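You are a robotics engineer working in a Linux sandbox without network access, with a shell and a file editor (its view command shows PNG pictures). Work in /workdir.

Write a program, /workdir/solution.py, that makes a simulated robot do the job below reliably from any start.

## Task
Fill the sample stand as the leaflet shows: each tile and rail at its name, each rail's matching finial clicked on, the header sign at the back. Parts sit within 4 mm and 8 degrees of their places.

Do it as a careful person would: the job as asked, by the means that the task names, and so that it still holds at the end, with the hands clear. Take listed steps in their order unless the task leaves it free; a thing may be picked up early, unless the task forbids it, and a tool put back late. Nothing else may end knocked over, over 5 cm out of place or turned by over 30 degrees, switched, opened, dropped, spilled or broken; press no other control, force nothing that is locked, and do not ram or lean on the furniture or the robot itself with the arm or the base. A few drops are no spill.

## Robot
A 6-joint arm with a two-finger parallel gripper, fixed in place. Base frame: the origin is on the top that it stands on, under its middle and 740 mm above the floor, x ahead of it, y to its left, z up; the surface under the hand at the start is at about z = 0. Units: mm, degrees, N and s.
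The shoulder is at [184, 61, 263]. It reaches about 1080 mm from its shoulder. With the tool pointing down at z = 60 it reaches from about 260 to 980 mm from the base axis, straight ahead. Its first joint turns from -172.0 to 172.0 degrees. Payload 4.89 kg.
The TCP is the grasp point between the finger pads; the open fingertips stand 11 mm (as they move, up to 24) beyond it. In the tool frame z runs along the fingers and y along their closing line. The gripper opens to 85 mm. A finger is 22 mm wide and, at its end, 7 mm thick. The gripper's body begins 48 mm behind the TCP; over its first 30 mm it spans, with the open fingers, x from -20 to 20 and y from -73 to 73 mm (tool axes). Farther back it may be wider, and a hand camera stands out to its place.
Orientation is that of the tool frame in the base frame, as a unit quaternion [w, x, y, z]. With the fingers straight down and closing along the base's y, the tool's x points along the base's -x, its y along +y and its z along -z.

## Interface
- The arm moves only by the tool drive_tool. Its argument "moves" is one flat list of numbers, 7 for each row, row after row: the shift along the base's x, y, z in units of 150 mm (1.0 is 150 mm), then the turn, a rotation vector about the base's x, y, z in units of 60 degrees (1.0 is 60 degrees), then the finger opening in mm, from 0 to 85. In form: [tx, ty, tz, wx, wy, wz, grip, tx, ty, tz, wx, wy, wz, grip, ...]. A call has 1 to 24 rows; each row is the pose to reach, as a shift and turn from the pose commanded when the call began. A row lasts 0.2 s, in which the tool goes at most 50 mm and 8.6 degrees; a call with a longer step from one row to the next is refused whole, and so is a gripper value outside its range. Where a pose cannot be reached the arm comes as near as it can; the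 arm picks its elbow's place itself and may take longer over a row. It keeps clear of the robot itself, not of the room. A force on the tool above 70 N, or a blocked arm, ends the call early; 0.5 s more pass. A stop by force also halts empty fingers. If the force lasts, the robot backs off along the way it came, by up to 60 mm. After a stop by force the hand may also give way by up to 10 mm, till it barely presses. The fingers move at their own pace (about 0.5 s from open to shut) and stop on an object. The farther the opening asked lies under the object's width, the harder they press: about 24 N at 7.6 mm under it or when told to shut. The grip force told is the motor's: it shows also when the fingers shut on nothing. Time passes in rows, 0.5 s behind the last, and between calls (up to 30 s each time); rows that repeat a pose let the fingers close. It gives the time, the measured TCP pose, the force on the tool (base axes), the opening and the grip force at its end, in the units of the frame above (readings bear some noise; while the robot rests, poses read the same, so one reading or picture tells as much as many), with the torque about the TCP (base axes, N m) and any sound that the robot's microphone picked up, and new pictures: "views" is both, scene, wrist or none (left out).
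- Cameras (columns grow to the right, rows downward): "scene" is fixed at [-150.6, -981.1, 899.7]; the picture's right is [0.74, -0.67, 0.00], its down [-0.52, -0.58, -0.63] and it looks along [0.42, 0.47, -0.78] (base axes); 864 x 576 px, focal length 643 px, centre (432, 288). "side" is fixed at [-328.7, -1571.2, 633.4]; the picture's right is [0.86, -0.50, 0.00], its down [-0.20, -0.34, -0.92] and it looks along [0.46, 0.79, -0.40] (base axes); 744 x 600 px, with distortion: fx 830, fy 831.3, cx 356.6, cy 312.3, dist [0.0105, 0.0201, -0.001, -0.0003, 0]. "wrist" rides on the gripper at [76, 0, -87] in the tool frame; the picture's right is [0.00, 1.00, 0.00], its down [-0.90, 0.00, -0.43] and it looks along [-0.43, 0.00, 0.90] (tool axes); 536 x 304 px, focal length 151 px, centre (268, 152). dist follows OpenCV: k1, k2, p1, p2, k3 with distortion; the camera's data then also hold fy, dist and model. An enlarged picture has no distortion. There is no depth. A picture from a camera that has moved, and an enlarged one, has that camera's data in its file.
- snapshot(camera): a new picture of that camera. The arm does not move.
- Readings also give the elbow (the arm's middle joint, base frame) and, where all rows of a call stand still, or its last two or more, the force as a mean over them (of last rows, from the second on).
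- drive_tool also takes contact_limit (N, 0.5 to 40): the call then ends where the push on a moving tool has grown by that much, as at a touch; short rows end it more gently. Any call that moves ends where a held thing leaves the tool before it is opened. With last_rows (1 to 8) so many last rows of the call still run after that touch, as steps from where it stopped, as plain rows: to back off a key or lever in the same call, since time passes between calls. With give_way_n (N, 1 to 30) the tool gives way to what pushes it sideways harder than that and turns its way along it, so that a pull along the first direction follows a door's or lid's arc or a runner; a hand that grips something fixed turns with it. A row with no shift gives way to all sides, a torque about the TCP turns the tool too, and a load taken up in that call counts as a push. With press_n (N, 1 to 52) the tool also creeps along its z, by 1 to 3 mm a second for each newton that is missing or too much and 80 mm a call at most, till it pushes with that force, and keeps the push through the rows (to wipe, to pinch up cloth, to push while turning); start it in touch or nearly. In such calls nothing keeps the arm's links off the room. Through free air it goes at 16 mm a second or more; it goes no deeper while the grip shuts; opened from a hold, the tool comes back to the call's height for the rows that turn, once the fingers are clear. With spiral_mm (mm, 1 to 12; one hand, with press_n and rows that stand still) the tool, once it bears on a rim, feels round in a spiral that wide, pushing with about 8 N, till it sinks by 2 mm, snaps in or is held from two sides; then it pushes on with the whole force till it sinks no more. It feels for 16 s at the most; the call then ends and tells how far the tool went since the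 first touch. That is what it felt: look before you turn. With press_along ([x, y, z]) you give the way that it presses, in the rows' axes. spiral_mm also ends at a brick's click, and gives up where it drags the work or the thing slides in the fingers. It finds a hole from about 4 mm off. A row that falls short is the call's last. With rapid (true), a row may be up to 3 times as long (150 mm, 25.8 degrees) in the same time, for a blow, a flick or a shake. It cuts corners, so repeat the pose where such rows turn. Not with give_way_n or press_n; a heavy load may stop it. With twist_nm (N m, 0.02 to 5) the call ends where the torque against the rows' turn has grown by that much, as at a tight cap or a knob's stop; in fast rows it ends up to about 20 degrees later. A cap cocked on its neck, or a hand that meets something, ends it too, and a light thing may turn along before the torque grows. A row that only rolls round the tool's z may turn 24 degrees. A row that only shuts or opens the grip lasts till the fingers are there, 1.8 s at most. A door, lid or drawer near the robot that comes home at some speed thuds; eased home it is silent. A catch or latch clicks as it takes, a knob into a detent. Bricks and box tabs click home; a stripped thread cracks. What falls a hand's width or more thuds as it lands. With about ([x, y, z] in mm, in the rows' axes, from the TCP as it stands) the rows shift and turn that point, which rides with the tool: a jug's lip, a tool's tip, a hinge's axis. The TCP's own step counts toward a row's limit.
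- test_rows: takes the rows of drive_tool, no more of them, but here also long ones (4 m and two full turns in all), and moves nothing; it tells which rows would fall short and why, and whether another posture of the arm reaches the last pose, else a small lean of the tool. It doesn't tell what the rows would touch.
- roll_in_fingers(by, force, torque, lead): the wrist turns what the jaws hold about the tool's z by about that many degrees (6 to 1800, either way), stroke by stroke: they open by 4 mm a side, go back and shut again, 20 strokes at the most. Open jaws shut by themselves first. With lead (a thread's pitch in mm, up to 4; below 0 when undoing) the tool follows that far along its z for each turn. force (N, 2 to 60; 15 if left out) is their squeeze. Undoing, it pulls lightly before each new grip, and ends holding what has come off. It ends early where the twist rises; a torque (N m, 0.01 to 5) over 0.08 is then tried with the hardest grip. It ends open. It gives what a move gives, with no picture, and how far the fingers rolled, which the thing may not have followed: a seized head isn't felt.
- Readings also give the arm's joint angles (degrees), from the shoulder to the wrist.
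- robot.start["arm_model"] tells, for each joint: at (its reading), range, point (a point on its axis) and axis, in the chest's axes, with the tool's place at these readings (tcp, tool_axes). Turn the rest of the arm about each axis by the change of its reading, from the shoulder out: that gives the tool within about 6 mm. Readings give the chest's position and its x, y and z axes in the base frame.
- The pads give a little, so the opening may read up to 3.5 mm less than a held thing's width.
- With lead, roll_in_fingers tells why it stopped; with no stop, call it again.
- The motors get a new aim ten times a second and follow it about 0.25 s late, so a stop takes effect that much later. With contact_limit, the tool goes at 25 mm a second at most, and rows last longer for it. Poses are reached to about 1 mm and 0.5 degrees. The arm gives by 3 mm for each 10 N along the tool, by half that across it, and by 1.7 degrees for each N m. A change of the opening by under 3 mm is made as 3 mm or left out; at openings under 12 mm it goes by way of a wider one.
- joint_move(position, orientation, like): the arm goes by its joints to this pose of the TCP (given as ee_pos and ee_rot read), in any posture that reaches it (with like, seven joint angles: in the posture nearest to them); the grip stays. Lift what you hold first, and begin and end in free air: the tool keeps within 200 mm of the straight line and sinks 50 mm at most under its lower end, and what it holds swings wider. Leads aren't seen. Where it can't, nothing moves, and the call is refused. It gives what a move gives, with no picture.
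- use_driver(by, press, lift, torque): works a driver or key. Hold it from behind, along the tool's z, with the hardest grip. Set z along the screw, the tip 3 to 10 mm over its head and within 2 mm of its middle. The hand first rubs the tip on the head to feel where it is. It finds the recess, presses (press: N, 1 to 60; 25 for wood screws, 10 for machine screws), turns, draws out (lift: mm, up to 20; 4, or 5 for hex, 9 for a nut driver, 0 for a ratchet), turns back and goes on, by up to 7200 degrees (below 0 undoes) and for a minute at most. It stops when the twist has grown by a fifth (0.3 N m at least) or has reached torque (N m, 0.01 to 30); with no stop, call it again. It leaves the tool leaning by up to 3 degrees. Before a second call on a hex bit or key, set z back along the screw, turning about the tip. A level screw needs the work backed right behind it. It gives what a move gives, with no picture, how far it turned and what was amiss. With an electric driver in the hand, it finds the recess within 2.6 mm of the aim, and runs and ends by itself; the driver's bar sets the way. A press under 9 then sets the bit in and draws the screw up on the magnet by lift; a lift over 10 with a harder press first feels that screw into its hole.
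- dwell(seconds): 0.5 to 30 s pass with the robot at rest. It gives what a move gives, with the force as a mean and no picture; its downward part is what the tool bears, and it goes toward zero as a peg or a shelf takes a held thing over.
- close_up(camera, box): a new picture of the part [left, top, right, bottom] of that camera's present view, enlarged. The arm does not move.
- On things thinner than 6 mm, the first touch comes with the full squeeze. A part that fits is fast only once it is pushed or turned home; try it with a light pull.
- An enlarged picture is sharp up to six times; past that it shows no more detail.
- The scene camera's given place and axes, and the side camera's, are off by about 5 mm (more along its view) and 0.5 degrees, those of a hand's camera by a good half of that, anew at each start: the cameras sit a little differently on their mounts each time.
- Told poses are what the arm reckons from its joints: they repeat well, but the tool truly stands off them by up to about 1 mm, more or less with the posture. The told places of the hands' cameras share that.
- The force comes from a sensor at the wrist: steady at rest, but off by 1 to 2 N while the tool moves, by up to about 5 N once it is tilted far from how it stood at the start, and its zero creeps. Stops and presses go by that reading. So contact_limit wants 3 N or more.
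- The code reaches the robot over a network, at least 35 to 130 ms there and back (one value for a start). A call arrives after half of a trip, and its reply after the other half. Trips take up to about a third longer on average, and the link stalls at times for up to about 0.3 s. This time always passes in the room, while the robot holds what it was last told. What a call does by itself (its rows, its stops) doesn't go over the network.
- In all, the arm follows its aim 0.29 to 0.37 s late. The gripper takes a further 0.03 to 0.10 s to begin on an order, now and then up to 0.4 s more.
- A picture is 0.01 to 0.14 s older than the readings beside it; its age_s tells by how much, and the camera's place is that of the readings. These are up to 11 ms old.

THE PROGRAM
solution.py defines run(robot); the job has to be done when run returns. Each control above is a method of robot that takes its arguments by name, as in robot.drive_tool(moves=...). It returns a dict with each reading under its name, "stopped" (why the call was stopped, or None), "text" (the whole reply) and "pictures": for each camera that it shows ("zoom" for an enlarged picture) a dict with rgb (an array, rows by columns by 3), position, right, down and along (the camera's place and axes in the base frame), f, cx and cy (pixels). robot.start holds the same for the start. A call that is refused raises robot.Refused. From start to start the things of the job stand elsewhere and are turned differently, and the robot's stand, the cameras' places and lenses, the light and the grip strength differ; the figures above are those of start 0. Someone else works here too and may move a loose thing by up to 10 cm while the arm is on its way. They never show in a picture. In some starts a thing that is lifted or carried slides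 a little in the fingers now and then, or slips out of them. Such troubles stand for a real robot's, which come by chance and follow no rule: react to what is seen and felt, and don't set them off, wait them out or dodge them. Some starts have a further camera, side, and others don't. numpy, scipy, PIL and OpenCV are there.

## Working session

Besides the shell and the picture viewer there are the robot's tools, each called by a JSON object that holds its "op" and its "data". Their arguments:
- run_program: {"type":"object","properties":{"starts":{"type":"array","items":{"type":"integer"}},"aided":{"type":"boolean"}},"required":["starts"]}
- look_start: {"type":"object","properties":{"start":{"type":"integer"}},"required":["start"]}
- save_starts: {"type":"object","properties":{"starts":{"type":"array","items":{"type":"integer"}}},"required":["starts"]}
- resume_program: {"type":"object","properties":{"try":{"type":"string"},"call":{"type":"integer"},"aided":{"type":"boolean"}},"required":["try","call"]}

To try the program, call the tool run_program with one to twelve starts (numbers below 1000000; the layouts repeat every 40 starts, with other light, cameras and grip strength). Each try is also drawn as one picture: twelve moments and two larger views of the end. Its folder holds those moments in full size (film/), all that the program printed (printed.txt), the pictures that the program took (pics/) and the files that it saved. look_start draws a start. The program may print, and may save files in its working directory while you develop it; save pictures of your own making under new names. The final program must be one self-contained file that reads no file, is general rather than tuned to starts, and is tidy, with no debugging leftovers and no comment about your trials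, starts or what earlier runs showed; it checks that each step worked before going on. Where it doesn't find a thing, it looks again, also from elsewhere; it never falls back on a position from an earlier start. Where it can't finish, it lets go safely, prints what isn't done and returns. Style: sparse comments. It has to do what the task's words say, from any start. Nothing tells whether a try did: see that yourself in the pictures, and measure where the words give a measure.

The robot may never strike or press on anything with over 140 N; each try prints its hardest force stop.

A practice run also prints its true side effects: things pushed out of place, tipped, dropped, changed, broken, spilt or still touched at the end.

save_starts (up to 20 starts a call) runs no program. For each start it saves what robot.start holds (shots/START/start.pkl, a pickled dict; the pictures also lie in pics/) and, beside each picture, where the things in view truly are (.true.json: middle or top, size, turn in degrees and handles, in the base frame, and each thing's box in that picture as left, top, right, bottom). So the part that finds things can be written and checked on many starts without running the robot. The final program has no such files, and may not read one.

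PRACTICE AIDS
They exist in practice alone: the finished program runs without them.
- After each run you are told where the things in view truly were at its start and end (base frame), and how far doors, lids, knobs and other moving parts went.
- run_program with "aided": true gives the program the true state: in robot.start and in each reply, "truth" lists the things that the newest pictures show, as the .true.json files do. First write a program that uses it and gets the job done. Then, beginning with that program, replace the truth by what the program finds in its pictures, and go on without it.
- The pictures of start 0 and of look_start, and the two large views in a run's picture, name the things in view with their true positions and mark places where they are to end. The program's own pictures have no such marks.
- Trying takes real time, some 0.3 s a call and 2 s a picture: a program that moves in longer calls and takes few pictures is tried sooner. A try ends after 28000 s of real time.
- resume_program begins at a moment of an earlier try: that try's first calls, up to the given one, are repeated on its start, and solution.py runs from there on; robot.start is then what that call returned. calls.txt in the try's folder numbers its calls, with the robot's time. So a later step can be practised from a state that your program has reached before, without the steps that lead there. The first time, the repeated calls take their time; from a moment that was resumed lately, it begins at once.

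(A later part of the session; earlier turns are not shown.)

```bash
cd /workdir; wc -l src/*.py dev/hooks.py; cat src/c_arm.py
```

```text
   459 src/a_geometry.py
   431 src/b_vision.py
   147 src/c_arm.py
   412 src/d_bench.py
   582 src/e_job.py
   151 dev/hooks.py
  2182 total


# ---------------------------------------------------------------- arm

def camera_pose(picture):
    pose = frame(picture['position'])
    axes = np.array([picture['right'], picture['down'], picture['along']]).T
    pose[:3, :3] = Rotation.from_matrix(axes).as_matrix()
    return pose


def lean_of(tool):
    return swing(-UP, tool[:3, 2])


def roll_of(tool):
    """What the last joint reads at this pose."""
    last, middle, _ = wrist_of(tool)
    x, y, _ = (last - middle) @ tool[:3, :3]
    return np.degrees(np.arctan2(y, -x))


def leeway(tool):
    """How far the wrist stays within the arm's reach, and the forearm off the robot's post."""
    wrist = wrist_of(tool)[2] - SHOULDER
    return min(norm(wrist[:2]) - 120, 814 - norm(wrist), 4 * (np.degrees(np.arctan2(wrist[1], wrist[0])) + 113))


def strain(tool):
    """A cost for poses that lean, wind the wrist far or lie at the borders of the reach; infinite beyond them."""
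    lean, roll, spare = norm(lean_of(tool)), abs(roll_of(tool)), min(leeway(tool), leeway(backed(tool, 40)) + 5)
    return np.inf if lean > 62 or roll > 165 or spare < 5 else lean + roll / 15 + .6 * max(0, 45 - spare)


def route(start, goal, bow=0):
    """Poses from start to goal that lead round the robot and keep within the wrist's range; bow mm aside midway."""
    ends = np.array([[*pose[:3, 3], *lean_of(pose), roll_of(pose)] for pose in (start, goal)])
    nearest = min(330, *norm(ends[:, :2] - SHOULDER[:2]))
    path, steps = [], np.linspace(*ends, 9)
    steps[:, :3] += bow * np.sin(np.linspace(0, np.pi, 9))[:, None] * unit(np.cross(UP, ends[1, :3] - ends[0, :3]))
    for x, y, z, *lean, roll in steps:
        out = [x, y] - SHOULDER[:2]
        pose = frame((*SHOULDER[:2] + unit(out) * max(norm(out), nearest), z), lean) @ hand((0, 0, 0), 0)
        path.append(pose @ flat(0, 0, roll - roll_of(pose)))
    return path


class Arm:
    """The robot's controls. pose is the measured tool pose and aim the commanded one, which rows count from."""

    def __init__(self, robot):
        self.robot, self.load, self.snaps, self.beyond = robot, None, 0, []
        self.read(robot.start)
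        self.aim, self.moves, self.grip = self.pose.copy(), 1, min(self.opening, 85.)
        self.cameras = {name: robot.start['pictures'][name] for name in ('wrist', 'scene')}
        self.mounts = {name: Thing(name, None, np.eye(4)) for name in self.cameras}
        self.lens = inv(self.pose) @ camera_pose(self.cameras['wrist'])
        self.first_views = {name: self.view(picture, name) for name, picture in self.cameras.items()}

    def read(self, reply):
        self.pose = frame(reply['ee_pos'], Rotation.from_quat(np.roll(reply['ee_rot'], -1)).as_rotvec(degrees=True))
        self.clock, self.opening, self.stopped = reply['clock'], reply['opening'], reply.get('stopped')
        self.force = np.array(reply.get('mean force', reply['force']), float)
        self.snaps += any(word in str(reply.get('heard')) for word in ('snap', 'click'))

    def rows(self, poses):
        rows, last = [], np.zeros(3)
        for pose in poses:
            turn = turn_of(pose @ inv(self.aim))
            last = min(turn, turn - 360 * unit(turn), key=lambda option: norm(option - last))
            rows += [*(pose - self.aim)[:3, 3] / 150, *last / 60, self.grip]
        return [float(value) for value in rows]

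    def shortfalls(self, path):
        """Which of the path's poses the arm would fall short of."""
        try:
            text = str(self.robot.test_rows(moves=self.rows(path))['text'])
        except self.robot.Refused:
            return list(range(len(path)))
        rows = re.search(r'would fall short: row ([\d, ]+)', text)
        return [int(row) - 1 for row in re.findall(r'\d+', rows[1])] if rows else []

    def reaches(self, *poses):
        """Whether the arm can take up these poses. Wrist places that it could not reach are not asked again."""
        wrist = wrist_of(poses[-1])[0]
        if any(norm(wrist - place) < 15 for place in self.beyond):
            return False
        path = route(*(at_least(pose, 200) for pose in (self.aim, poses[0])))
        if max(self.shortfalls(path + list(poses)), default=0) < len(path):
            return True
        self.beyond.append(wrist)
        return False

    def drive(self, poses, **options):
        self.read(self.robot.drive_tool(moves=self.rows(poses), **options))
        self.aim, self.beyond = poses[-1], []
        if self.stopped or 'press_n' in options:
            self.aim, self.moves = self.pose.copy(), 0
        if self.load and (self.opening < 1.5 or 'left the tool' in str(self.stopped)):
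            self.let_go(None)
            raise Trouble('it slipped out of the fingers')
        return not self.stopped

    def move(self, path, step=35., touch=None):
        """Follow the path, with touch only as far as a push of so many N. False if the arm stopped on the way."""
        poses = subdivide([self.aim] + path, step if touch is None else min(step, 4.5), 6.5 if touch is None else 2)
        poses += poses[-1:]
        options = {} if touch is None else {'contact_limit': touch}
        if not all(self.drive(piece, **options) for piece in np.array_split(np.array(poses), -(-len(poses) // 24))):
            return False
        if norm(self.force) < 4:
            self.moves = min(self.moves + 1, 6)
            self.aim = blend(self.aim, self.pose, 1 / self.moves)
        return True

    def feel(self, down):
        """From a touch on a rim, feel round for the opening and sink into it."""
        self.drive([self.aim] * 2, press_n=8, spiral_mm=3, press_along=[float(value) for value in down])

    def set_grip(self, opening):
        self.grip = float(np.clip(opening, 0, 85))
        self.drive([self.aim] * 2)

    def let_go(self, holder):
        self.load.attach(holder)
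        self.load.last_seen, self.load = self.load.middle, None

    def view(self, picture, camera):
        told = camera_pose(picture)
        if camera == 'wrist':
            told[:3, 3] = self.pose[:3, 3] + told[:3, :3] @ self.lens[:3, :3].T @ self.lens[:3, 3]
            self.pose[:3, :3] = told[:3, :3] @ self.lens[:3, :3].T
        return View(picture, told, self.mounts[camera], self.pose.copy(), self.opening)

    def look(self, points, camera='wrist', margin=8):
        """A new picture, enlarged as far as it still shows the points and margin mm around them."""
        whole = self.cameras[camera]
        told = self.pose @ self.lens if camera == 'wrist' else camera_pose(whole)
        local = apply(inv(told @ self.mounts[camera].pose), np.reshape(points, (-1, 3)))
        depth = np.maximum(local[:, 2:], 20)
        size, centre = np.array(whole['rgb'].shape[1::-1]), np.array([whole['cx'], whole['cy']])
        low = np.clip((centre + whole['f'] * (local[:, :2] - margin) / depth).min(0), 0, size)
        high = np.clip((centre + whole['f'] * (local[:, :2] + margin) / depth).max(0), 0, size)
        half = size / 2 * np.clip(((high - low) / size).max(), 1 / 6, .99)
        middle = np.clip((low + high) / 2, half, size - half)
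        reply = self.robot.close_up(camera=camera, box=[float(v) for v in (*middle - half, *middle + half)])
        return self.view(reply['pictures']['zoom'], camera)
```

```bash
cd /workdir; cat src/d_bench.py
```

```text
# ---------------------------------------------------------------- finding things

def cheapest(options, refine):
    """Goes through (cost, value) options, the cheapest first. refine(value) gives (more cost, new value) or None."""
    queue = [(cost, index, False, value) for index, (cost, value) in enumerate(options) if cost < np.inf]
    heapq.heapify(queue)
    while queue:
        cost, index, refined, value = heapq.heappop(queue)
        if refined:
            yield cost, value
        elif better := refine(value):
            heapq.heappush(queue, (cost + better[0], index, True, better[1]))


def square(centre, half):
    return centre + grid([-half, half], [-half, half], [0])


def ring(centre, radius, heading, count):
    turns = sorted(wrap(np.arange(count) * 360 / count), key=abs)
    return [apply(flat(*centre[:2], heading + turn), (radius, 0, 0)) for turn in turns]


def stock(name, shape, board, berths):
    parts = [Thing(name, shape, frame(berth), board) for berth in berths]
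    for part, berth in zip(parts, berths):
        part.berth = board, berth
    return parts


def told_apart(parts, palette, white):
    """The parts, named after their colours and in the palette's order. One that was not seen gets the colour left."""
    wanted = tones(list(palette.values())) + white
    costs = np.array([np.zeros(len(parts)) if part.tone is None else norm(wanted - part.tone) ** 2 for part in parts])
    parts = [parts[index] for index in linear_sum_assignment(costs.T)[1]]
    for part, name, tone in zip(parts, palette, wanted):
        part.name, part.tone = f'{name} {part.name}', tone if part.tone is None else part.tone
    return parts


class Bench:
    """What stands where, how to find it, and how to get about between it."""

    def __init__(self, robot):
        self.arm = Arm(robot)
        self.things, self.parts = [Thing('robot', ROBOT, np.eye(4))], []
        self.stand = Thing('stand', STAND)
        self.tile_board, self.rail_board = Thing('tile board', TILE_BOARD), Thing('rail board', RAIL_BOARD)
        self.floor = 250  # how high the things may be that have not been found
        self.white, self.scene_doubt, self.earlier = np.zeros(3), 10, []

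    @property
    def ahead(self):
        """The heading of someone who faces the stand."""
        return yaw_of(self.stand.pose) + 90

    def swept(self, poses, opening, loaded):
        points, load = hand_skin(round(opening)), self.arm.load
        if load and loaded:
            points = np.vstack([points, apply(load.local, load.shape.hull)])
        return np.vstack([apply(pose, points) for pose in poses])

    def room(self, poses, opening, without=None):
        """The clearance of the wrist, the hand and its load at these poses."""
        others = [thing for thing in self.things if thing not in (without, self.arm.load)]
        wrists = np.vstack([wrist_of(pose) for pose in poses])
        return min(gaps(self.swept(poses, opening, without is None), others).min(),
                   gaps(wrists, [thing for thing in others if thing.shape is not ROBOT], 90).min() - 62)

    def way_up(self, pose, height, opening):
        """A clear path from the pose up to the height, if need be after a step back or aside; None if there is none."""
        out, least = unit((pose[:3, 3] - SHOULDER) * [1, 1, 0]), min(self.room([pose], opening), 8) - 2
        for step in (0 * UP, -50 * pose[:3, 2], 50 * out, 35 * (UP - out), 80 * (UP - out)):
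            path = [pose, frame(step) @ pose, at_least(frame(step) @ pose, height)]
            if (min(map(leeway, path[1:])) > min(leeway(pose) - 1, 0) and self.room(path[2:], opening) > 18
                    and self.room(subdivide(path, 20, 12), opening) > least):
                return path
        return None

    def way_to(self, goal, opening, then=()):
        """The lowest clear path to the goal that the arm can follow, and go on from; None if there is none."""
        arm, narrow = self.arm, min(opening, self.arm.opening)
        if self.room([goal], opening) < 1 or not arm.reaches(goal, *then):
            return None
        for height in (0, *range(110, 270, 18), 300, 350) if arm.load else (0, 110, 140, 170, 200, 240, 290, 350):
            if (up := self.way_up(arm.aim, height, narrow)) and (down := self.way_up(goal, height, narrow)):
                for bow in (0, 60, -60) if arm.load else (0,):
                    across = route(up[-1], down[-1], bow)
                    poses, path = across[:1] + subdivide(across, 25, 12), up[1:2] + across + down[1::-1]
                    poses += [raised(pose, -8) for pose in poses if arm.load]  # a load may slide in the fingers
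                    if (self.swept(poses, narrow, True)[:, 2].min() > self.floor and self.room(poses, narrow) > 18
                            and not arm.shortfalls(path)):
                        return path
        return None

    def follow(self, path, opening=None):
        """Move along the path. Empty fingers narrow to the opening at its start, or widen at its end."""
        arm = self.arm
        opening = arm.grip if opening is None or arm.load else opening
        arm.grip = min(arm.grip, opening)
        if not arm.move(path, step=28 if arm.load else 42):
            raise Trouble(f'the arm stopped on its way: {arm.stopped}')
        if opening > arm.grip:
            arm.set_grip(opening)

    def overlook(self, point, distance, heading, slope=15, unlike=()):
        """Bring the hand camera to look down on the point, about along the heading and slope degrees off plumb.

        It keeps away from where the views in unlike were taken.
        """
        options = []
        for turn, lean, tilt, further in itertools.product(
                range(-180, 180, 20), range(-45, 46, 15), (0, 15, 30), (0, 60, 130)):
            pose = hand((0, 0, 0), heading + turn, lean)
            sight = (pose @ frame(turn=(0, -tilt, 0)))[:3, 2]
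            pose[:3, 3] = point - (distance + further) * sight - (pose @ self.arm.lens)[:3, 3]
            cost = abs(turn) / 2 + further / 3 + 1.2 * abs(tilt - 15) + 1.5 * abs(lean + tilt - slope)
            cost += sum(5 * max(0, 35 - angle(sight, point - view.eye)) for view in unlike)
            if pose[2, 3] > self.floor + 20:
                options.append((strain(pose) + cost, pose))

        def hidden(pose):
            eye = (pose @ self.arm.lens)[:3, 3]
            points = square(point + 45 * unit(eye - point), 11)
            masks = [shaded(apply(inv(thing.pose), points), apply(inv(thing.pose), eye), thing.shape.solids)
                     for thing in self.things if thing is not self.arm.load]
            return 200 * np.any(masks, 0).mean(), pose

        opening = self.arm.opening if self.arm.load else 85
        for _, goal in itertools.islice(cheapest(options, hidden), 80):
            if path := self.way_to(goal, opening):
                return self.follow(path, opening)
        raise Trouble('no clear way leads there')

    def confirm(self, block, views, centre, radius):
        """Whether the views show the block near the centre; if so it joins the things, with the parts in it."""
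        load = [part for part in self.parts if part.holder is block]
        others = [thing for thing in self.things if thing not in load + [block]]
        taken = [thing for thing in others if isinstance(thing.shape, Block) and thing.shape is not LEAFLET]

        def trials(pose, view, hiding):
            for turn in (0, 180) if block.shape in (TILE_BOARD, RAIL_BOARD) else (0,):
                block.pose = pose @ flat(0, 0, turn)
                fit(block, [view], [8, 8, 1, .3, .3, 3], hiding, jumps=2)
                fit(block, [view], [2, 2, 1, .3, .3, 1], hiding)
                shown = coverage(block, view, hiding)
                yield shown + sum(support(part, [view], hiding) for part in load) / 10, shown, view.mount.name, block.pose

        guesses = itertools.product(spot(block.shape, views, centre, radius, 4, taken), views)
        ranked = [max(trials(pose, view, taken + load), key=first) for pose, view in guesses]
        for _, _, camera, block.pose in sorted(ranked, key=first, reverse=True)[:4]:
            view = self.arm.look(block.corners, camera, 35)
            _, shown, _, pose = max(trials(block.pose, view, others + load), key=first)
            if shown > .62:
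                block.pose = flat(*pose[:2, 3], yaw_of(pose))
                self.things = others + [block] + load
                return True
        return False

    def locate(self, blocks, places, radius):
        """Search for the blocks from above each place in turn. Gives those that were not found."""
        for centre, heading in places:
            with contextlib.suppress(Trouble):
                self.overlook(centre, 430, heading)
            views = [self.arm.look(square(centre, radius + 150), camera) for camera in self.arm.cameras]
            blocks = [block for block in blocks if not self.confirm(block, views, centre, radius)]
            if not blocks:
                break
        return blocks

    def relocate(self, block):
        pose = block.pose
        if self.locate([block], [(pose[:3, 3], self.ahead + turn) for turn in (0, 180, 90, 270)], 180):
            block.pose = pose
            raise Trouble(f'the {block.name} is not to be found')

    def review(self, block, turn=0, slope=15):
        """A close picture of the stand or a board, to which its pose is fitted. If it has moved, it is searched for."""
        for again in (0, 180, 45):
            self.overlook(apply(block.pose, (0, 0, 40)), 280, yaw_of(block.pose) + 90 + turn + again, slope)
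            view = self.arm.look(np.vstack([block.corners, block.corners + 60 * UP]))
            trials = [(fit(block, [view], [4, 4, .6, .15, .15, 1.5], self.things, jumps=2) + .05, block.pose)]
            if trials[0][0] < .9:
                trials.append((fit(block, [view], [12, 12, .3, .1, .1, 2], self.things, jumps=3), block.pose))
            shown, block.pose = max(trials, key=first)
            if shown > .62:
                return view
            self.relocate(block)
        raise Trouble(f'the {block.name} is not to be seen well')

    def find_stand(self):
        views = list(self.arm.first_views.values())
        guesses = [(pose[:3, 3], yaw_of(pose) + 90) for pose in spot(STAND, views, SHOULDER, 1000, 3, self.things)]
        sweep = [(apply(flat(*SHOULDER[:2], turn), (550, 0, 0)), turn) for turn in (0, -40, 40, -80, 80)]
        if self.locate([self.stand], guesses, 120) and self.locate([self.stand], sweep, 350):
            raise Trouble('the stand is not to be found')
        self.things.append(Thing('wall', WALL, flat(*self.stand.middle[:2], 90 * round(yaw_of(self.stand.pose) / 90))))
        self.review(self.stand)
        self.scene_view(self.stand, self.stand.corners)

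    def scene_view(self, block, points):
        """The scene camera's view of the points, calibrated on the block, in a list; empty if that is not clear."""
        sure, pose, trials = self.scene_doubt < 2, block.pose, []
        view = self.arm.look(points if sure else np.vstack([points, block.corners]), 'scene', 30 if sure else 60)
        spread = self.scene_doubt * np.array([1, 1, 1, .06, .06, .06])
        for block.pose in [pose] + ([] if sure else spot(block.shape, [view], pose[:3, 3], 48, 1)):
            shown = fit(block, [view], spread, self.things, jumps=1 if sure else 3)
            trials.append((shown - .6 if sure else coverage(block, view, self.things) - .8, block.pose))
        (surplus, seen), block.pose = max(trials, key=first), pose
        if surplus <= 0:
            return []
        view.mount.pose, self.scene_doubt = inv(view.told) @ pose @ inv(seen) @ view.pose, 1
        return [view]

    def calibrate(self):
        """Look at the stand from all sides, and fit both cameras' mounts to it."""
        stand, views = self.stand, []
        for turn, distance in ((0, 300), (90, 240), (-90, 240), (180, 300)):
            self.overlook(apply(stand.pose, (0, 0, 45)), distance, self.ahead + turn)
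            views.append(self.arm.look(stand.corners))
            if fit(stand, views[-1:], [4, 4, 3, .5, .5, 1], self.things, jumps=2) < .55:
                return False
        stand.pose = flat(*stand.pose[:2, 3], yaw_of(stand.pose))
        views[0].mount.pose = np.eye(4)
        fit(stand, views, [3, 3, .7, .12, .12, 1], self.things, mount_spread=[3, 3, 3, .35, .35, .35], jumps=2)
        if min(support(stand, [view], self.things) for view in views) < .72:
            return False
        self.remember(views)
        self.scene_doubt = 4
        self.scene_view(stand, stand.corners)
        paper = apply(stand.pose, STAND.patches[(STAND.patches[:, 3:] == PAPER).all(1), :3])
        seen = np.vstack([tones(view.sample(view.project(paper)))[view.sees(paper)] for view in views])
        self.white = np.median(seen[seen[:, 0] >= np.median(seen[:, 0])], 0) - tones(PAPER)
        return True

    def take_stock(self, board):
        """Measure the places and the colours of the parts in the board's berths."""
        parts = [part for part in self.parts if part.holder is board]
        for turn in (0, 30, 180, -45):
            views = [self.review(board, turn, 30)]
            self.remember(views)
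            for part in parts:
                part.local = frame(part.berth[1])
                if fit(part, views, [.7, .7, .3, .7, .7, .3], self.things) > .45 and part.tone is None:
                    part.tone = colour(part, views, self.things)
            if all(part.tone is not None for part in parts):
                return
            self.relocate(board)
        if sum(part.tone is None for part in parts) > 1:
            raise Trouble(f'the {board.name} does not hold its parts')

    def remember(self, views):
        things = [Thing(thing.name, thing.shape, thing.pose) for thing in self.things]
        self.earlier += [(view, things) for view in views]

    def survey(self):
        """Find the stand, the boards and the leaflet, and list the parts in the order of the leaflet's steps."""
        boards = [self.tile_board, self.rail_board]
        sign, tiles, rails = (stock(*kind) for kind in (
            ('sign', SIGN, self.tile_board, [SIGN_BERTH]), ('tile', TILE, self.tile_board, TILE_BERTHS),
            ('rail', RAIL, self.rail_board, RAIL_BERTHS)))
        self.parts = sign + tiles + rails
        self.find_stand()
        centre = self.stand.pose[:3, 3]
        places = [(centre, self.ahead + turn) for turn in (0, 180)]
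        places += [(place, self.ahead + 180) for place in ring(centre, 250, self.ahead - 90, 4)]
        for block in self.locate(boards + [Thing('leaflet', LEAFLET)], places, 520):
            if block in boards:
                raise Trouble(f'the {block.name} is not to be found')
        self.floor = 105
        for _ in range(4):
            if self.calibrate():
                break
            self.relocate(self.stand)
        else:
            raise Trouble('the cameras do not agree on the stand')
        for board in boards:
            self.take_stock(board)
        sign, tiles, rails = (told_apart(parts, palette, self.white) for parts, palette in (
            (sign, {'header': SLATE}), (tiles, ENAMELS), (rails, METALS)))
        self.parts = sign + tiles + rails
        for part, seat in zip(self.parts, [SIGN_SEAT] + TILE_SEATS + RAIL_SEATS):
            part.seat = self.stand, seat
        for rail, (metal, rgb) in zip(rails, METALS.items()):
            finial = Thing(f'{metal} finial', FINIAL)
            finial.tone, finial.seat = tones(rgb) + self.white, (rail, FINIAL_SEAT)
            self.parts.append(finial)
        self.floor = 45

    def identify(self, trial, views):
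        """Which loose part of the trial's shape, if any, comes nearest to the colour that the views show there."""
        tone = colour(trial, views, [thing for thing in self.things if norm(thing.middle - trial.middle) > 15])
        loose = [part for part in self.parts if part.shape is trial.shape and part.holder is None]
        return min(loose, key=lambda part: off_colour(tone, part.tone), default=None)

    def go_round(self, points, distance):
        """Pictures of the points from three sides."""
        views = []
        for turn in (0, 120, -120):
            self.overlook(points.mean(0), distance, self.ahead + turn, 30, views)
            views.append(self.arm.look(points))
        return views

    def close_views(self, part):
        size = max(part.shape.width, part.shape.height)
        return self.go_round(part.middle + grid(*[[-.3 * size - 12, .3 * size + 12]] * 3), 145 + .7 * size)

    def afloat(self, shape, pose, others):
        return gaps(apply(pose, shape.hull), others).min()

    def scan(self, part, centre, half):
        """Look round the centre, and give poses at which the part may lie, the likeliest first.

        Loose finials that are seen on the way join the things.
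        """
        shape, holders = part.shape, [thing for thing in self.things if thing.shape in HOLDERS]
        top = relief(centre[None], holders, 13)[0] + shape.height * UP
        views = self.go_round(np.vstack([square(centre, .7 * half + shape.width / 3), square(top, 30)]), 200 + half)
        loose = [other for other in self.things if other.shape is FINIAL and other.holder is None]
        found, placed = [], []
        for merit, pose in ball_guesses(views, centre, half, [thing for thing in self.things if thing not in loose]):
            likely = self.identify(Thing('trial', FINIAL, pose), views)
            if likely is part and merit > .7:
                found.append(pose)
            elif merit > 1 and likely and likely not in placed:
                self.place(likely, pose)
                placed.append(likely)
        if shape is not FINIAL:
            sockets = [holder.pose @ frame(place) for other in self.parts if other.shape is shape
                       for holder, place in (other.seat, other.berth)]
            search = Search(part, views, self.things, self.earlier)
            found = [pose for merit, pose in search.guesses(centre - [half, half, 0], centre + [half, half, 150], 24000, sockets)
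                     if merit > .35 and self.afloat(shape, pose, self.things) < 12]
        return found

    def examine(self, part):
        """Look closely at a loose part from three sides, fit its pose, and tell how clearly it is there."""
        shape, middle, others = part.shape, part.middle, [thing for thing in self.things if thing is not part]
        views = self.close_views(part)
        search = Search(part, views, others, self.earlier)

        def choose(poses, spread, least):
            ranked = []
            for part.pose in poses:
                fit(part, views, spread, others, jumps=2)
                shown, afloat = hits(part, views, others), self.afloat(shape, part.pose, others)
                unlikely = min(max(afloat - 1.5, least - afloat, 0), 6)
                ranked.append((shown.sum() - .8 * (~shown).sum() - 8 * unlikely, part.pose))
            part.pose = max(ranked, key=first)[1]

        poses = [part.pose] + [pose for _, pose in search.guesses(middle - 20, middle + 20, 9600)[:5]]
        if shape is not FINIAL:
            poses += [pose @ frame(shape.middle, (0, 180, 0)) @ frame(-shape.middle) for pose in poses]
        choose(poses, [1.5, 1.5, 1.5, 2, 2, 2], -np.inf)
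        if shape is FINIAL:
            choose([part.pose] + search.attitudes(part.middle)[:8], [.7, .7, .7, 4, 4, 0], -1.5)
        shown = support(part, views, others)
        plausible = shown > .48 and self.afloat(shape, part.pose, others) < 8 and self.identify(part, views) is part
        return plausible * (shown + search.merit(part.pose))

    def place(self, part, pose, holder=None):
        part.holder, part.local = holder, pose
        self.things = [thing for thing in self.things if thing is not part] + [part]
        self.floor = 45 if all(other in self.things or other.shape is FINIAL for other in self.parts) else 160

    def lose(self, part):
        if part in self.things:
            part.attach(None)
            self.things.remove(part)
        self.floor = 160

    def sightings(self, part, centre):
        """Examine each pose at which the part may lie, from the centre outward; no pose comes after each wide look."""
        if part in self.things:
            with contextlib.suppress(Trouble):
                yield self.examine(part), part.pose
        places = [(centre, 240 if part.local is None else 110), (centre, 240)]
        places += [(place, 240) for place in ring(centre, 330, self.ahead + 180, 6) + [centre]
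                   if 150 < norm((place - SHOULDER)[:2]) < 1000]
        tried = []
        for place, half in places:
            with contextlib.suppress(Trouble):
                self.lose(part)
                most = len(tried) + 3
                for pose in self.scan(part, place, half):
                    middle = apply(pose, part.shape.middle)
                    if len(tried) < most and all(norm(middle - other) > 20 for other in tried):
                        tried.append(middle)
                        self.place(part, pose)
                        yield self.examine(part), part.pose
            if half > 200:
                yield 0, None

    def find(self, part):
        """Search for a loose part; a faint sighting counts only where a wide look shows no better one."""
        centre = (self.rail_board if part.local is None else part).middle if part.last_seen is None else part.last_seen
        clear, faint = (1.4, 1.1) if part.shape is FINIAL else (1.2, .85)
        best = (faint, None)
        for merit, pose in self.sightings(part, centre * [1, 1, 0]):
            if merit > clear:
                part.last_seen = part.middle
                return True
            if pose is None and best[1] is not None:
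                self.place(part, best[1])
                return True
            if pose is not None and all(norm(part.middle - place) > 20 for place in part.missed):
                best = max(best, (merit, pose), key=first)
        self.lose(part)
        part.local = frame(centre)
        return False
```

```bash
cd /workdir; sed -n 1,330p src/e_job.py
```

```text
# ---------------------------------------------------------------- handling

PAD = grid(np.arange(-10.5, 11), [0], -np.arange(.5, 30))
HOVER = 27
PATIENCE = 7200  # s


def pinches(shape):
    """Where a part can be held: a frame whose y is the closing line, the width there, and the bearing surface.

    That is given as its extent sideways, up and down, and the least area that the pads have to cover.
    """
    for side in (0, 90, 180, 270):
        across, up = (shape.height, shape.width) if side % 180 else (shape.width, shape.height)
        base = frame(shape.middle, (0, side, 0))
        for spin in range(0, 360, 15):
            if isinstance(shape, Plate) and spin % 180 == 0:
                yield base @ flat(0, 0, spin, up / 2 - 11), shape.thickness, (25, 11, 40, 200)
            elif isinstance(shape, Plate) and spin % 90 == 0 and across < 78:
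                yield base @ flat(0, 0, spin, 12), across, (shape.thickness / 2, 15, 40, 15)
            elif shape is RAIL and side % 180 == 0:
                yield base @ flat(0, 0, spin, 26), shape.width, (2, 14, 40, 50)
                yield base @ flat(0, 0, spin, 10), shape.width, (2, 30, 40, 50)
            elif shape is FINIAL and side % 180 == 0:
                yield base @ flat(0, 0, spin), shape.width, (3, 3, 3, 32)


def hugs(finial):
    """Pinches across both the ball and the collar, for a finial that lies too cramped for the others."""
    for heading in range(0, 360, 15):
        pinch = inv(finial.pose) @ flat(*finial.middle[:2], heading, finial.middle[2])
        extra = max(18.3 * abs(pinch[2, 1]) + 12 * norm(pinch[:2, 1]) - 13.5, 0)
        yield pinch @ frame((0, -np.sign(pinch[2, 1]) * extra / 2, 0)), FINIAL.width + extra, (3, 3, 3, 32)


def levelled(part):
    """The part's pose; a round one is spun about its axis until its y lies level."""
    pose = part.pose
    if isinstance(part.shape, Plate) or pose[2, 2] > .99:
        return pose
    return pose @ flat(0, 0, np.degrees(np.arctan2(-pose[2, 1], -pose[2, 0])))


def crowding(room, least, value):
    """The value with a cost for passing close by something; None with less than the least room."""
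    return None if room < least else (5 * max(0, 6 - room) + 40 * max(0, 1 - room), value)


def awkwardness(shape, grip, up):
    """A cost for a grip that leans and lies off to the side of the part's middle, with up in the part's axes."""
    lean = angle(up, -grip[:3, 2])
    return np.inf if lean > 62 else lean + lean ** 2 / 40 + norm(np.cross(up, grip[:3, 3] - shape.middle)) / 2


def seats(part):
    holder, place = part.seat
    return [Thing(part.name, part.shape, frame(place, spin * UP), holder) for spin in SPINS[part.shape]]


def berths(part):
    """Sockets in the part's board, where it can be put down for a better grip; the sign also fits on end."""
    if not part.berth:
        return []
    (board, place), shape = part.berth, part.shape
    poses = [frame(place, spin * UP) for spin in SPINS[shape]]
    if shape is SIGN:
        poses += [pose @ frame(shape.width / 2 * UP, (0, side, 0)) @ frame(-shape.middle)
                  for pose in poses for side in (90, -90)]
    return [Thing(part.name, shape, pose, board) for pose in poses]


def base_of(socket):
    return socket.holder.holder or socket.holder


def up_of(socket):
    return socket.holder.pose[:3, 2]


def height_over(socket, part):
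    return (part.middle - socket.middle) @ up_of(socket)


def mouth_of(socket):
    """The middle of the socket's opening."""
    bottom = ((socket.hull - socket.middle) @ up_of(socket)).min()
    return socket.middle + (bottom + DEPTH[socket.shape]) * up_of(socket)


def turn_between(socket, part):
    return norm(turn_of(inv(socket.pose) @ part.pose))


def tool_over(socket, held, height):
    return frame(height * up_of(socket)) @ socket.pose @ inv(held)


class Job(Bench):
    def __init__(self, robot):
        super().__init__(robot)
        self.surveyed, self.clicked = False, set()

    def is_home(self, part):
        return part.holder is part.seat[0] and (part.shape is not FINIAL or part in self.clicked)

    def placings(self, part, held, width, sockets):
        """The sockets in which the hand has room to put the part, the best first."""
        options = [(strain(tool_over(socket, held, 0)) + 20 * (part.shape is not FINIAL and socket.local[0, 0] < .99), socket)
                   for socket in sockets]

        def refine(socket):
            tool = tool_over(socket, held, 0)
            poses = [tool, tool_over(socket, held, DEPTH[part.shape] + 20), backed(tool, 30)]
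            return crowding(self.room(poses, max(width + 7, 15), part), -2, socket)

        return (socket for _, socket in cheapest(options, refine))

    def grasps(self, part, sockets, margin):
        """Ways to take the part for these sockets: its pose in the hand, the width and the opening; the best first."""
        part.pose = pose = levelled(part)
        ups = {tuple(socket.local[2, :3].round()) for socket in sockets}
        righting = part.shape is FINIAL and not sockets

        def prospect(grip, width):
            if righting:
                up = UP if pose[2, 2] > -.3 else np.array([-1., 0., 0.])
                return min(awkwardness(FINIAL, grip, up), 300) + 20 * (width - FINIAL.width)
            leans = [awkwardness(part.shape, grip, np.array(up)) for up in ups]
            return min(leans) + 60 * (width > 30) if sockets else -30 * (width > 30)

        options, choices = [], itertools.chain(pinches(part.shape), hugs(part) if righting else ())
        for (pinch, width, surface), slant in itertools.product(choices, range(-90, 91, 15)):
            grip = pinch @ hand((0, 0, 0), 0, slant)
            tool, cost = pose @ grip, awkwardness(part.shape, grip, pose[2, :3]) + prospect(grip, width)
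            if cost < np.inf:
                cost += strain(tool) - norm(lean_of(tool)) + 60 * abs(tool[2, 1]) - pinch[2, 3] / 2
                options.append((cost, (pinch, slant, width, surface)))

        def refine(option):
            pinch, slant, width, (across, above, below, least) = option
            bites = []
            for bite, shift in itertools.product((10, 6, 3, 1.5, 0, -3, -5, -7, -8.5), (0, 4, -4, 7, -7)):
                tip = hand((0, 0, 0), 0, slant) @ frame((shift, 0, bite))
                x, _, z = apply(tip, PAD).T
                if ((abs(x) < across) & (z < above) & (z > -below)).sum() >= least:
                    held = inv(backed(pinch @ tip, fingertip(width)))
                    bites += [(6 * (10 - bite) + 5 * abs(shift) - spare / 7, (held, width, min(width + spare, 85)))
                              for spare in (14, 7)]
            return next(cheapest(bites, fits), None)

        def fits(grasp):
            held, width, opening = grasp
            tool = pose @ inv(held)
            room = self.room([tool], width, part)
            if room >= margin:
                room = min(room, self.room([tool, backed(tool, 20), backed(tool, 40)], opening))
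            return crowding(room, margin, grasp)

        return (grasp for _, grasp in cheapest(options, refine))

    def clearance(self, part, step=0):
        """How far the part, shifted by the step, stays from the other things."""
        return min(gap(apply(inv(thing.pose), part.hull + step), thing.shape.solids).min()
                   for thing in self.things if thing is not part)

    def plan(self, part):
        """The sockets to take the part to (none: the bare table), the grasp for that, and the way to it; or None."""
        arm, aims = self.arm, [seats(part)]
        if part.holder is None:
            aims += [sockets for sockets in [berths(part)] if sockets] + [[]]
        elif part.local[2, 2] < .5:
            aims += [[socket for socket in berths(part) if socket.local[:3, 2] @ top > .5]
                     for top in (UP, -part.local[:3, 2])]
        tries = list(itertools.product((.8, -2), aims))
        if part.shape is not FINIAL and self.clearance(part) > 20:
            tries.sort(key=lambda option: not option[1])  # from open table to open table gains least
        for margin, sockets in tries:
            for held, width, opening in itertools.islice(self.grasps(part, sockets, margin), 60):
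                tool = part.pose @ inv(held)
                ends = (tool_over(socket, held, 0) for socket in self.placings(part, held, width, sockets))
                if not sockets or any(map(arm.reaches, itertools.islice(ends, 4))):
                    if path := self.way_to(backed(tool, 40), opening, [tool]):
                        return sockets, (held, width, opening), path
        return None

    def drag(self, part):
        """Press the shut fingers on a loose part that lies too cramped to be taken, and draw it toward open table."""
        arm, top, options = self.arm, part.middle + part.shape.thickness / 2 * UP, []
        least = min(self.clearance(part), 5) - 1.5
        for step in ring((0, 0), 50, 0, 16):
            fresh = part.holder is None and all(norm(part.middle + step - place) > 30 for place in part.trail)
            if fresh and all(self.clearance(part, share * step) > least for share in (.2, .6)):
                gain = 5 * min(self.clearance(part, step), 45) - norm(top + step - self.stand.middle) / 2
                for heading, lean in itertools.product(range(0, 360, 30), range(-45, 46, 15)):
                    start = hand(top, heading, lean) @ frame((-11 * np.sign(lean), 0, -fingertip(0)))
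                    options.append((strain(start) + strain(frame(step) @ start) - gain, [start, frame(step) @ start]))
        choices = cheapest(options, lambda ends: crowding(self.room(ends, 0, part), 1, ends))
        for _, (start, end) in itertools.islice(choices, 30):
            if path := self.way_to(raised(start, 25), 0, [start, end]):
                self.follow(path, 0)
                arm.move([raised(start, -4)], touch=4)
                step = (end - start)[:3, 3]
                part.trail += [part.middle, part.middle + step]
                if -3 < (arm.pose - start)[2, 3] < 8:
                    arm.drive(subdivide([arm.aim, frame(step) @ arm.aim], 2.2, 5), press_n=5, press_along=[0, 0, -1])
                    part.pose = frame(step) @ part.pose
                self.follow([raised(arm.aim, 30)])
                return True
        return False

    def fetch(self, part, grasp, path):
        arm, (held, width, opening) = self.arm, grasp
        self.follow(path, opening)
        views = [arm.look(part.corners)]
        if part.holder:
            foot = frame((*part.middle[:2], part.hull[:, 2].min()), turn_of(part.holder.pose))
            shown = fit(part, views, [1, 1.5, .4, .7, .3, .5], self.things, foot)
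        else:
            shown = fit(part, views, [1.5, 1.5, .3, .2, .2, 1], self.things, frame(part.middle))
        if shown < .45:
            raise Trouble('it is not where it was')
        tool, stretch = part.pose @ inv(held), fingertip(width) - fingertip(opening)
        beyond = stretch + 5 if part.holder is None and width > 40 else 0  # feel for what a plate lies on
        arm.move([backed(tool, 25), backed(tool, -beyond)], touch=6 - 2 * bool(beyond))
        if (arm.stopped or beyond) and (inv(tool) @ arm.pose)[2, 3] > -3.5:
            arm.move([backed(arm.aim, stretch + .5)])  # the fingers grow longer as they shut
        if not arm.stopped:
            arm.set_grip(0)
        if arm.grip or not (FINIAL.width if part.shape is FINIAL else width) - 3.6 < arm.opening < width + 2:
            part.missed += [part.middle] * bool(arm.opening < 1.5)
            part.fumbles += 1
            arm.set_grip(opening)
            arm.move([backed(arm.aim, 45)])
            raise Trouble('the fingers did not get hold of it')
        deeper = (inv(tool) @ arm.aim)[2, 3] if beyond else 0
        arm.load, part.holder, part.local, part.fumbles = part, arm, frame(-deeper * UP) @ held, 0

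    def lift(self, part, opening):
        arm, start, width = self.arm, self.arm.aim, self.arm.opening
        self.clicked.discard(part)
        self.follow([raised(start, DEPTH[part.shape] + 6)])
        if abs(arm.opening - width) > 1.2:
            arm.move([start], touch=4)
            self.release(None, opening)
            raise Trouble('it slid to the fingertips')

    def exposure(self, tool):
        """How much of the held part the scene camera can see with the hand at this pose."""
        part, view = self.arm.load, copy.copy(self.arm.first_views['scene'])
        view.tool, view.opening = tool, self.arm.opening
        others = [thing for thing in self.things if thing is not part]
        return view.sees(apply(tool @ part.local, part.shape.hull), others).mean()

    def gauge(self, part, views):
        """Fit the held part's place in the fingers to the views; False where they do not show it.

        The hand camera sees a plate edge-on, so without the scene camera its place is only nudged.
        """
        arm, former = self.arm, part.local
        free = not isinstance(part.shape, Plate) or (len(views) > 1 and self.exposure(arm.pose) > .25)
        axes = arm.pose @ frame((0, 0, fingertip(arm.opening) - 8))
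        spread = [1.5, .4, 2, .5, 2, .5] if free else [.3, .4, .3, .5, .3, .5]
        trials = [(fit(part, views, spread, self.things, axes, jumps=int(free)) + .04, part.local)]
        for slide in (0, 7, 14, 21) if free and trials[0][0] < .8 else ():
            part.pose = raised(arm.pose @ former, -slide)
            trials.append((fit(part, views, [4, .4, 4, 1, 7, 1], self.things, axes, jumps=2) - slide / 700, part.local))
        shown, local = max(trials, key=first)
        part.local = local if shown >= .45 else former
        return shown >= .45

    def show(self, part):
        """Where the arm hides the held part from the scene camera, carry it aside and measure it there."""
        arm = self.arm
        if part.shape is FINIAL or self.exposure(arm.pose) > .25:
            return
        tools = [frame(step) @ arm.aim for step in grid(range(-420, 421, 60), range(-420, 421, 60), [0, 70, 140])]
        options = [(norm((tool - arm.aim)[:3, 3]) + strain(tool), tool) for tool in tools]
        for _, tool in itertools.islice(cheapest(options, lambda tool: self.exposure(tool) > .4 and (0, tool)), 30):
            if path := self.way_to(tool, arm.opening):
                self.follow(path)
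                scene = self.scene_view(self.stand, np.vstack([part.corners, self.stand.corners]))
                self.gauge(part, [arm.look(part.corners)] + scene)
                return

    def sight(self, part, socket, reviewed):
        """Measure the held part and the socket in the same pictures.

        False where the part is not to be seen, or the socket's base neither now nor in a review.
        """
        base, points = base_of(socket), np.vstack([part.corners, square(mouth_of(socket), 30)])
        views, former = [self.arm.look(points)], base.pose
        if fit(base, views, [1, 1, .4, .1, .1, .3], self.things) < .5:
            base.pose = former
            if not reviewed:
                return False
        views += self.scene_view(base, points)
        if socket.holder is not base:
            fit(socket.holder, views, [.2, .2, .2, .7, .7, 0], self.things, socket.holder.pose @ frame((0, 0, 12)))
        return self.gauge(part, views)

    def approach(self, part, sockets):
        """Bring the held part over the best of the sockets, and give that."""
        for socket in itertools.islice(self.placings(part, part.local, self.arm.opening, sockets), 20):
            over, home = (tool_over(socket, part.local, height) for height in (DEPTH[part.shape] + HOVER, 0))
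            if path := self.way_to(over, self.arm.opening, [home]):
                self.follow(path)
                return socket
        raise Trouble('there is no way to its place')

    def insert(self, part, sockets):
        arm, depth = self.arm, DEPTH[part.shape]
        misses, reviewed = 0, False
        for _ in range(12):
            socket = self.approach(part, sockets)
            if (misses in (2, 4) and not reviewed) or not self.sight(part, socket, reviewed):
                self.show(part)
                self.review(base_of(socket))
                reviewed = True
                continue
            change = inv(arm.pose) @ tool_over(socket, part.local, depth + HOVER)
            if norm(change[:3, 3]) > 4 or norm(turn_of(change)) > 3:
                continue
            snaps = arm.snaps
            if not isinstance(part.shape, Plate):
                self.sink(part, socket)
            elif socket.local[2, 2] > .5:
                self.sink_by_corner(part, socket, (0, 0, 1, -1)[misses % 4])
            else:
```

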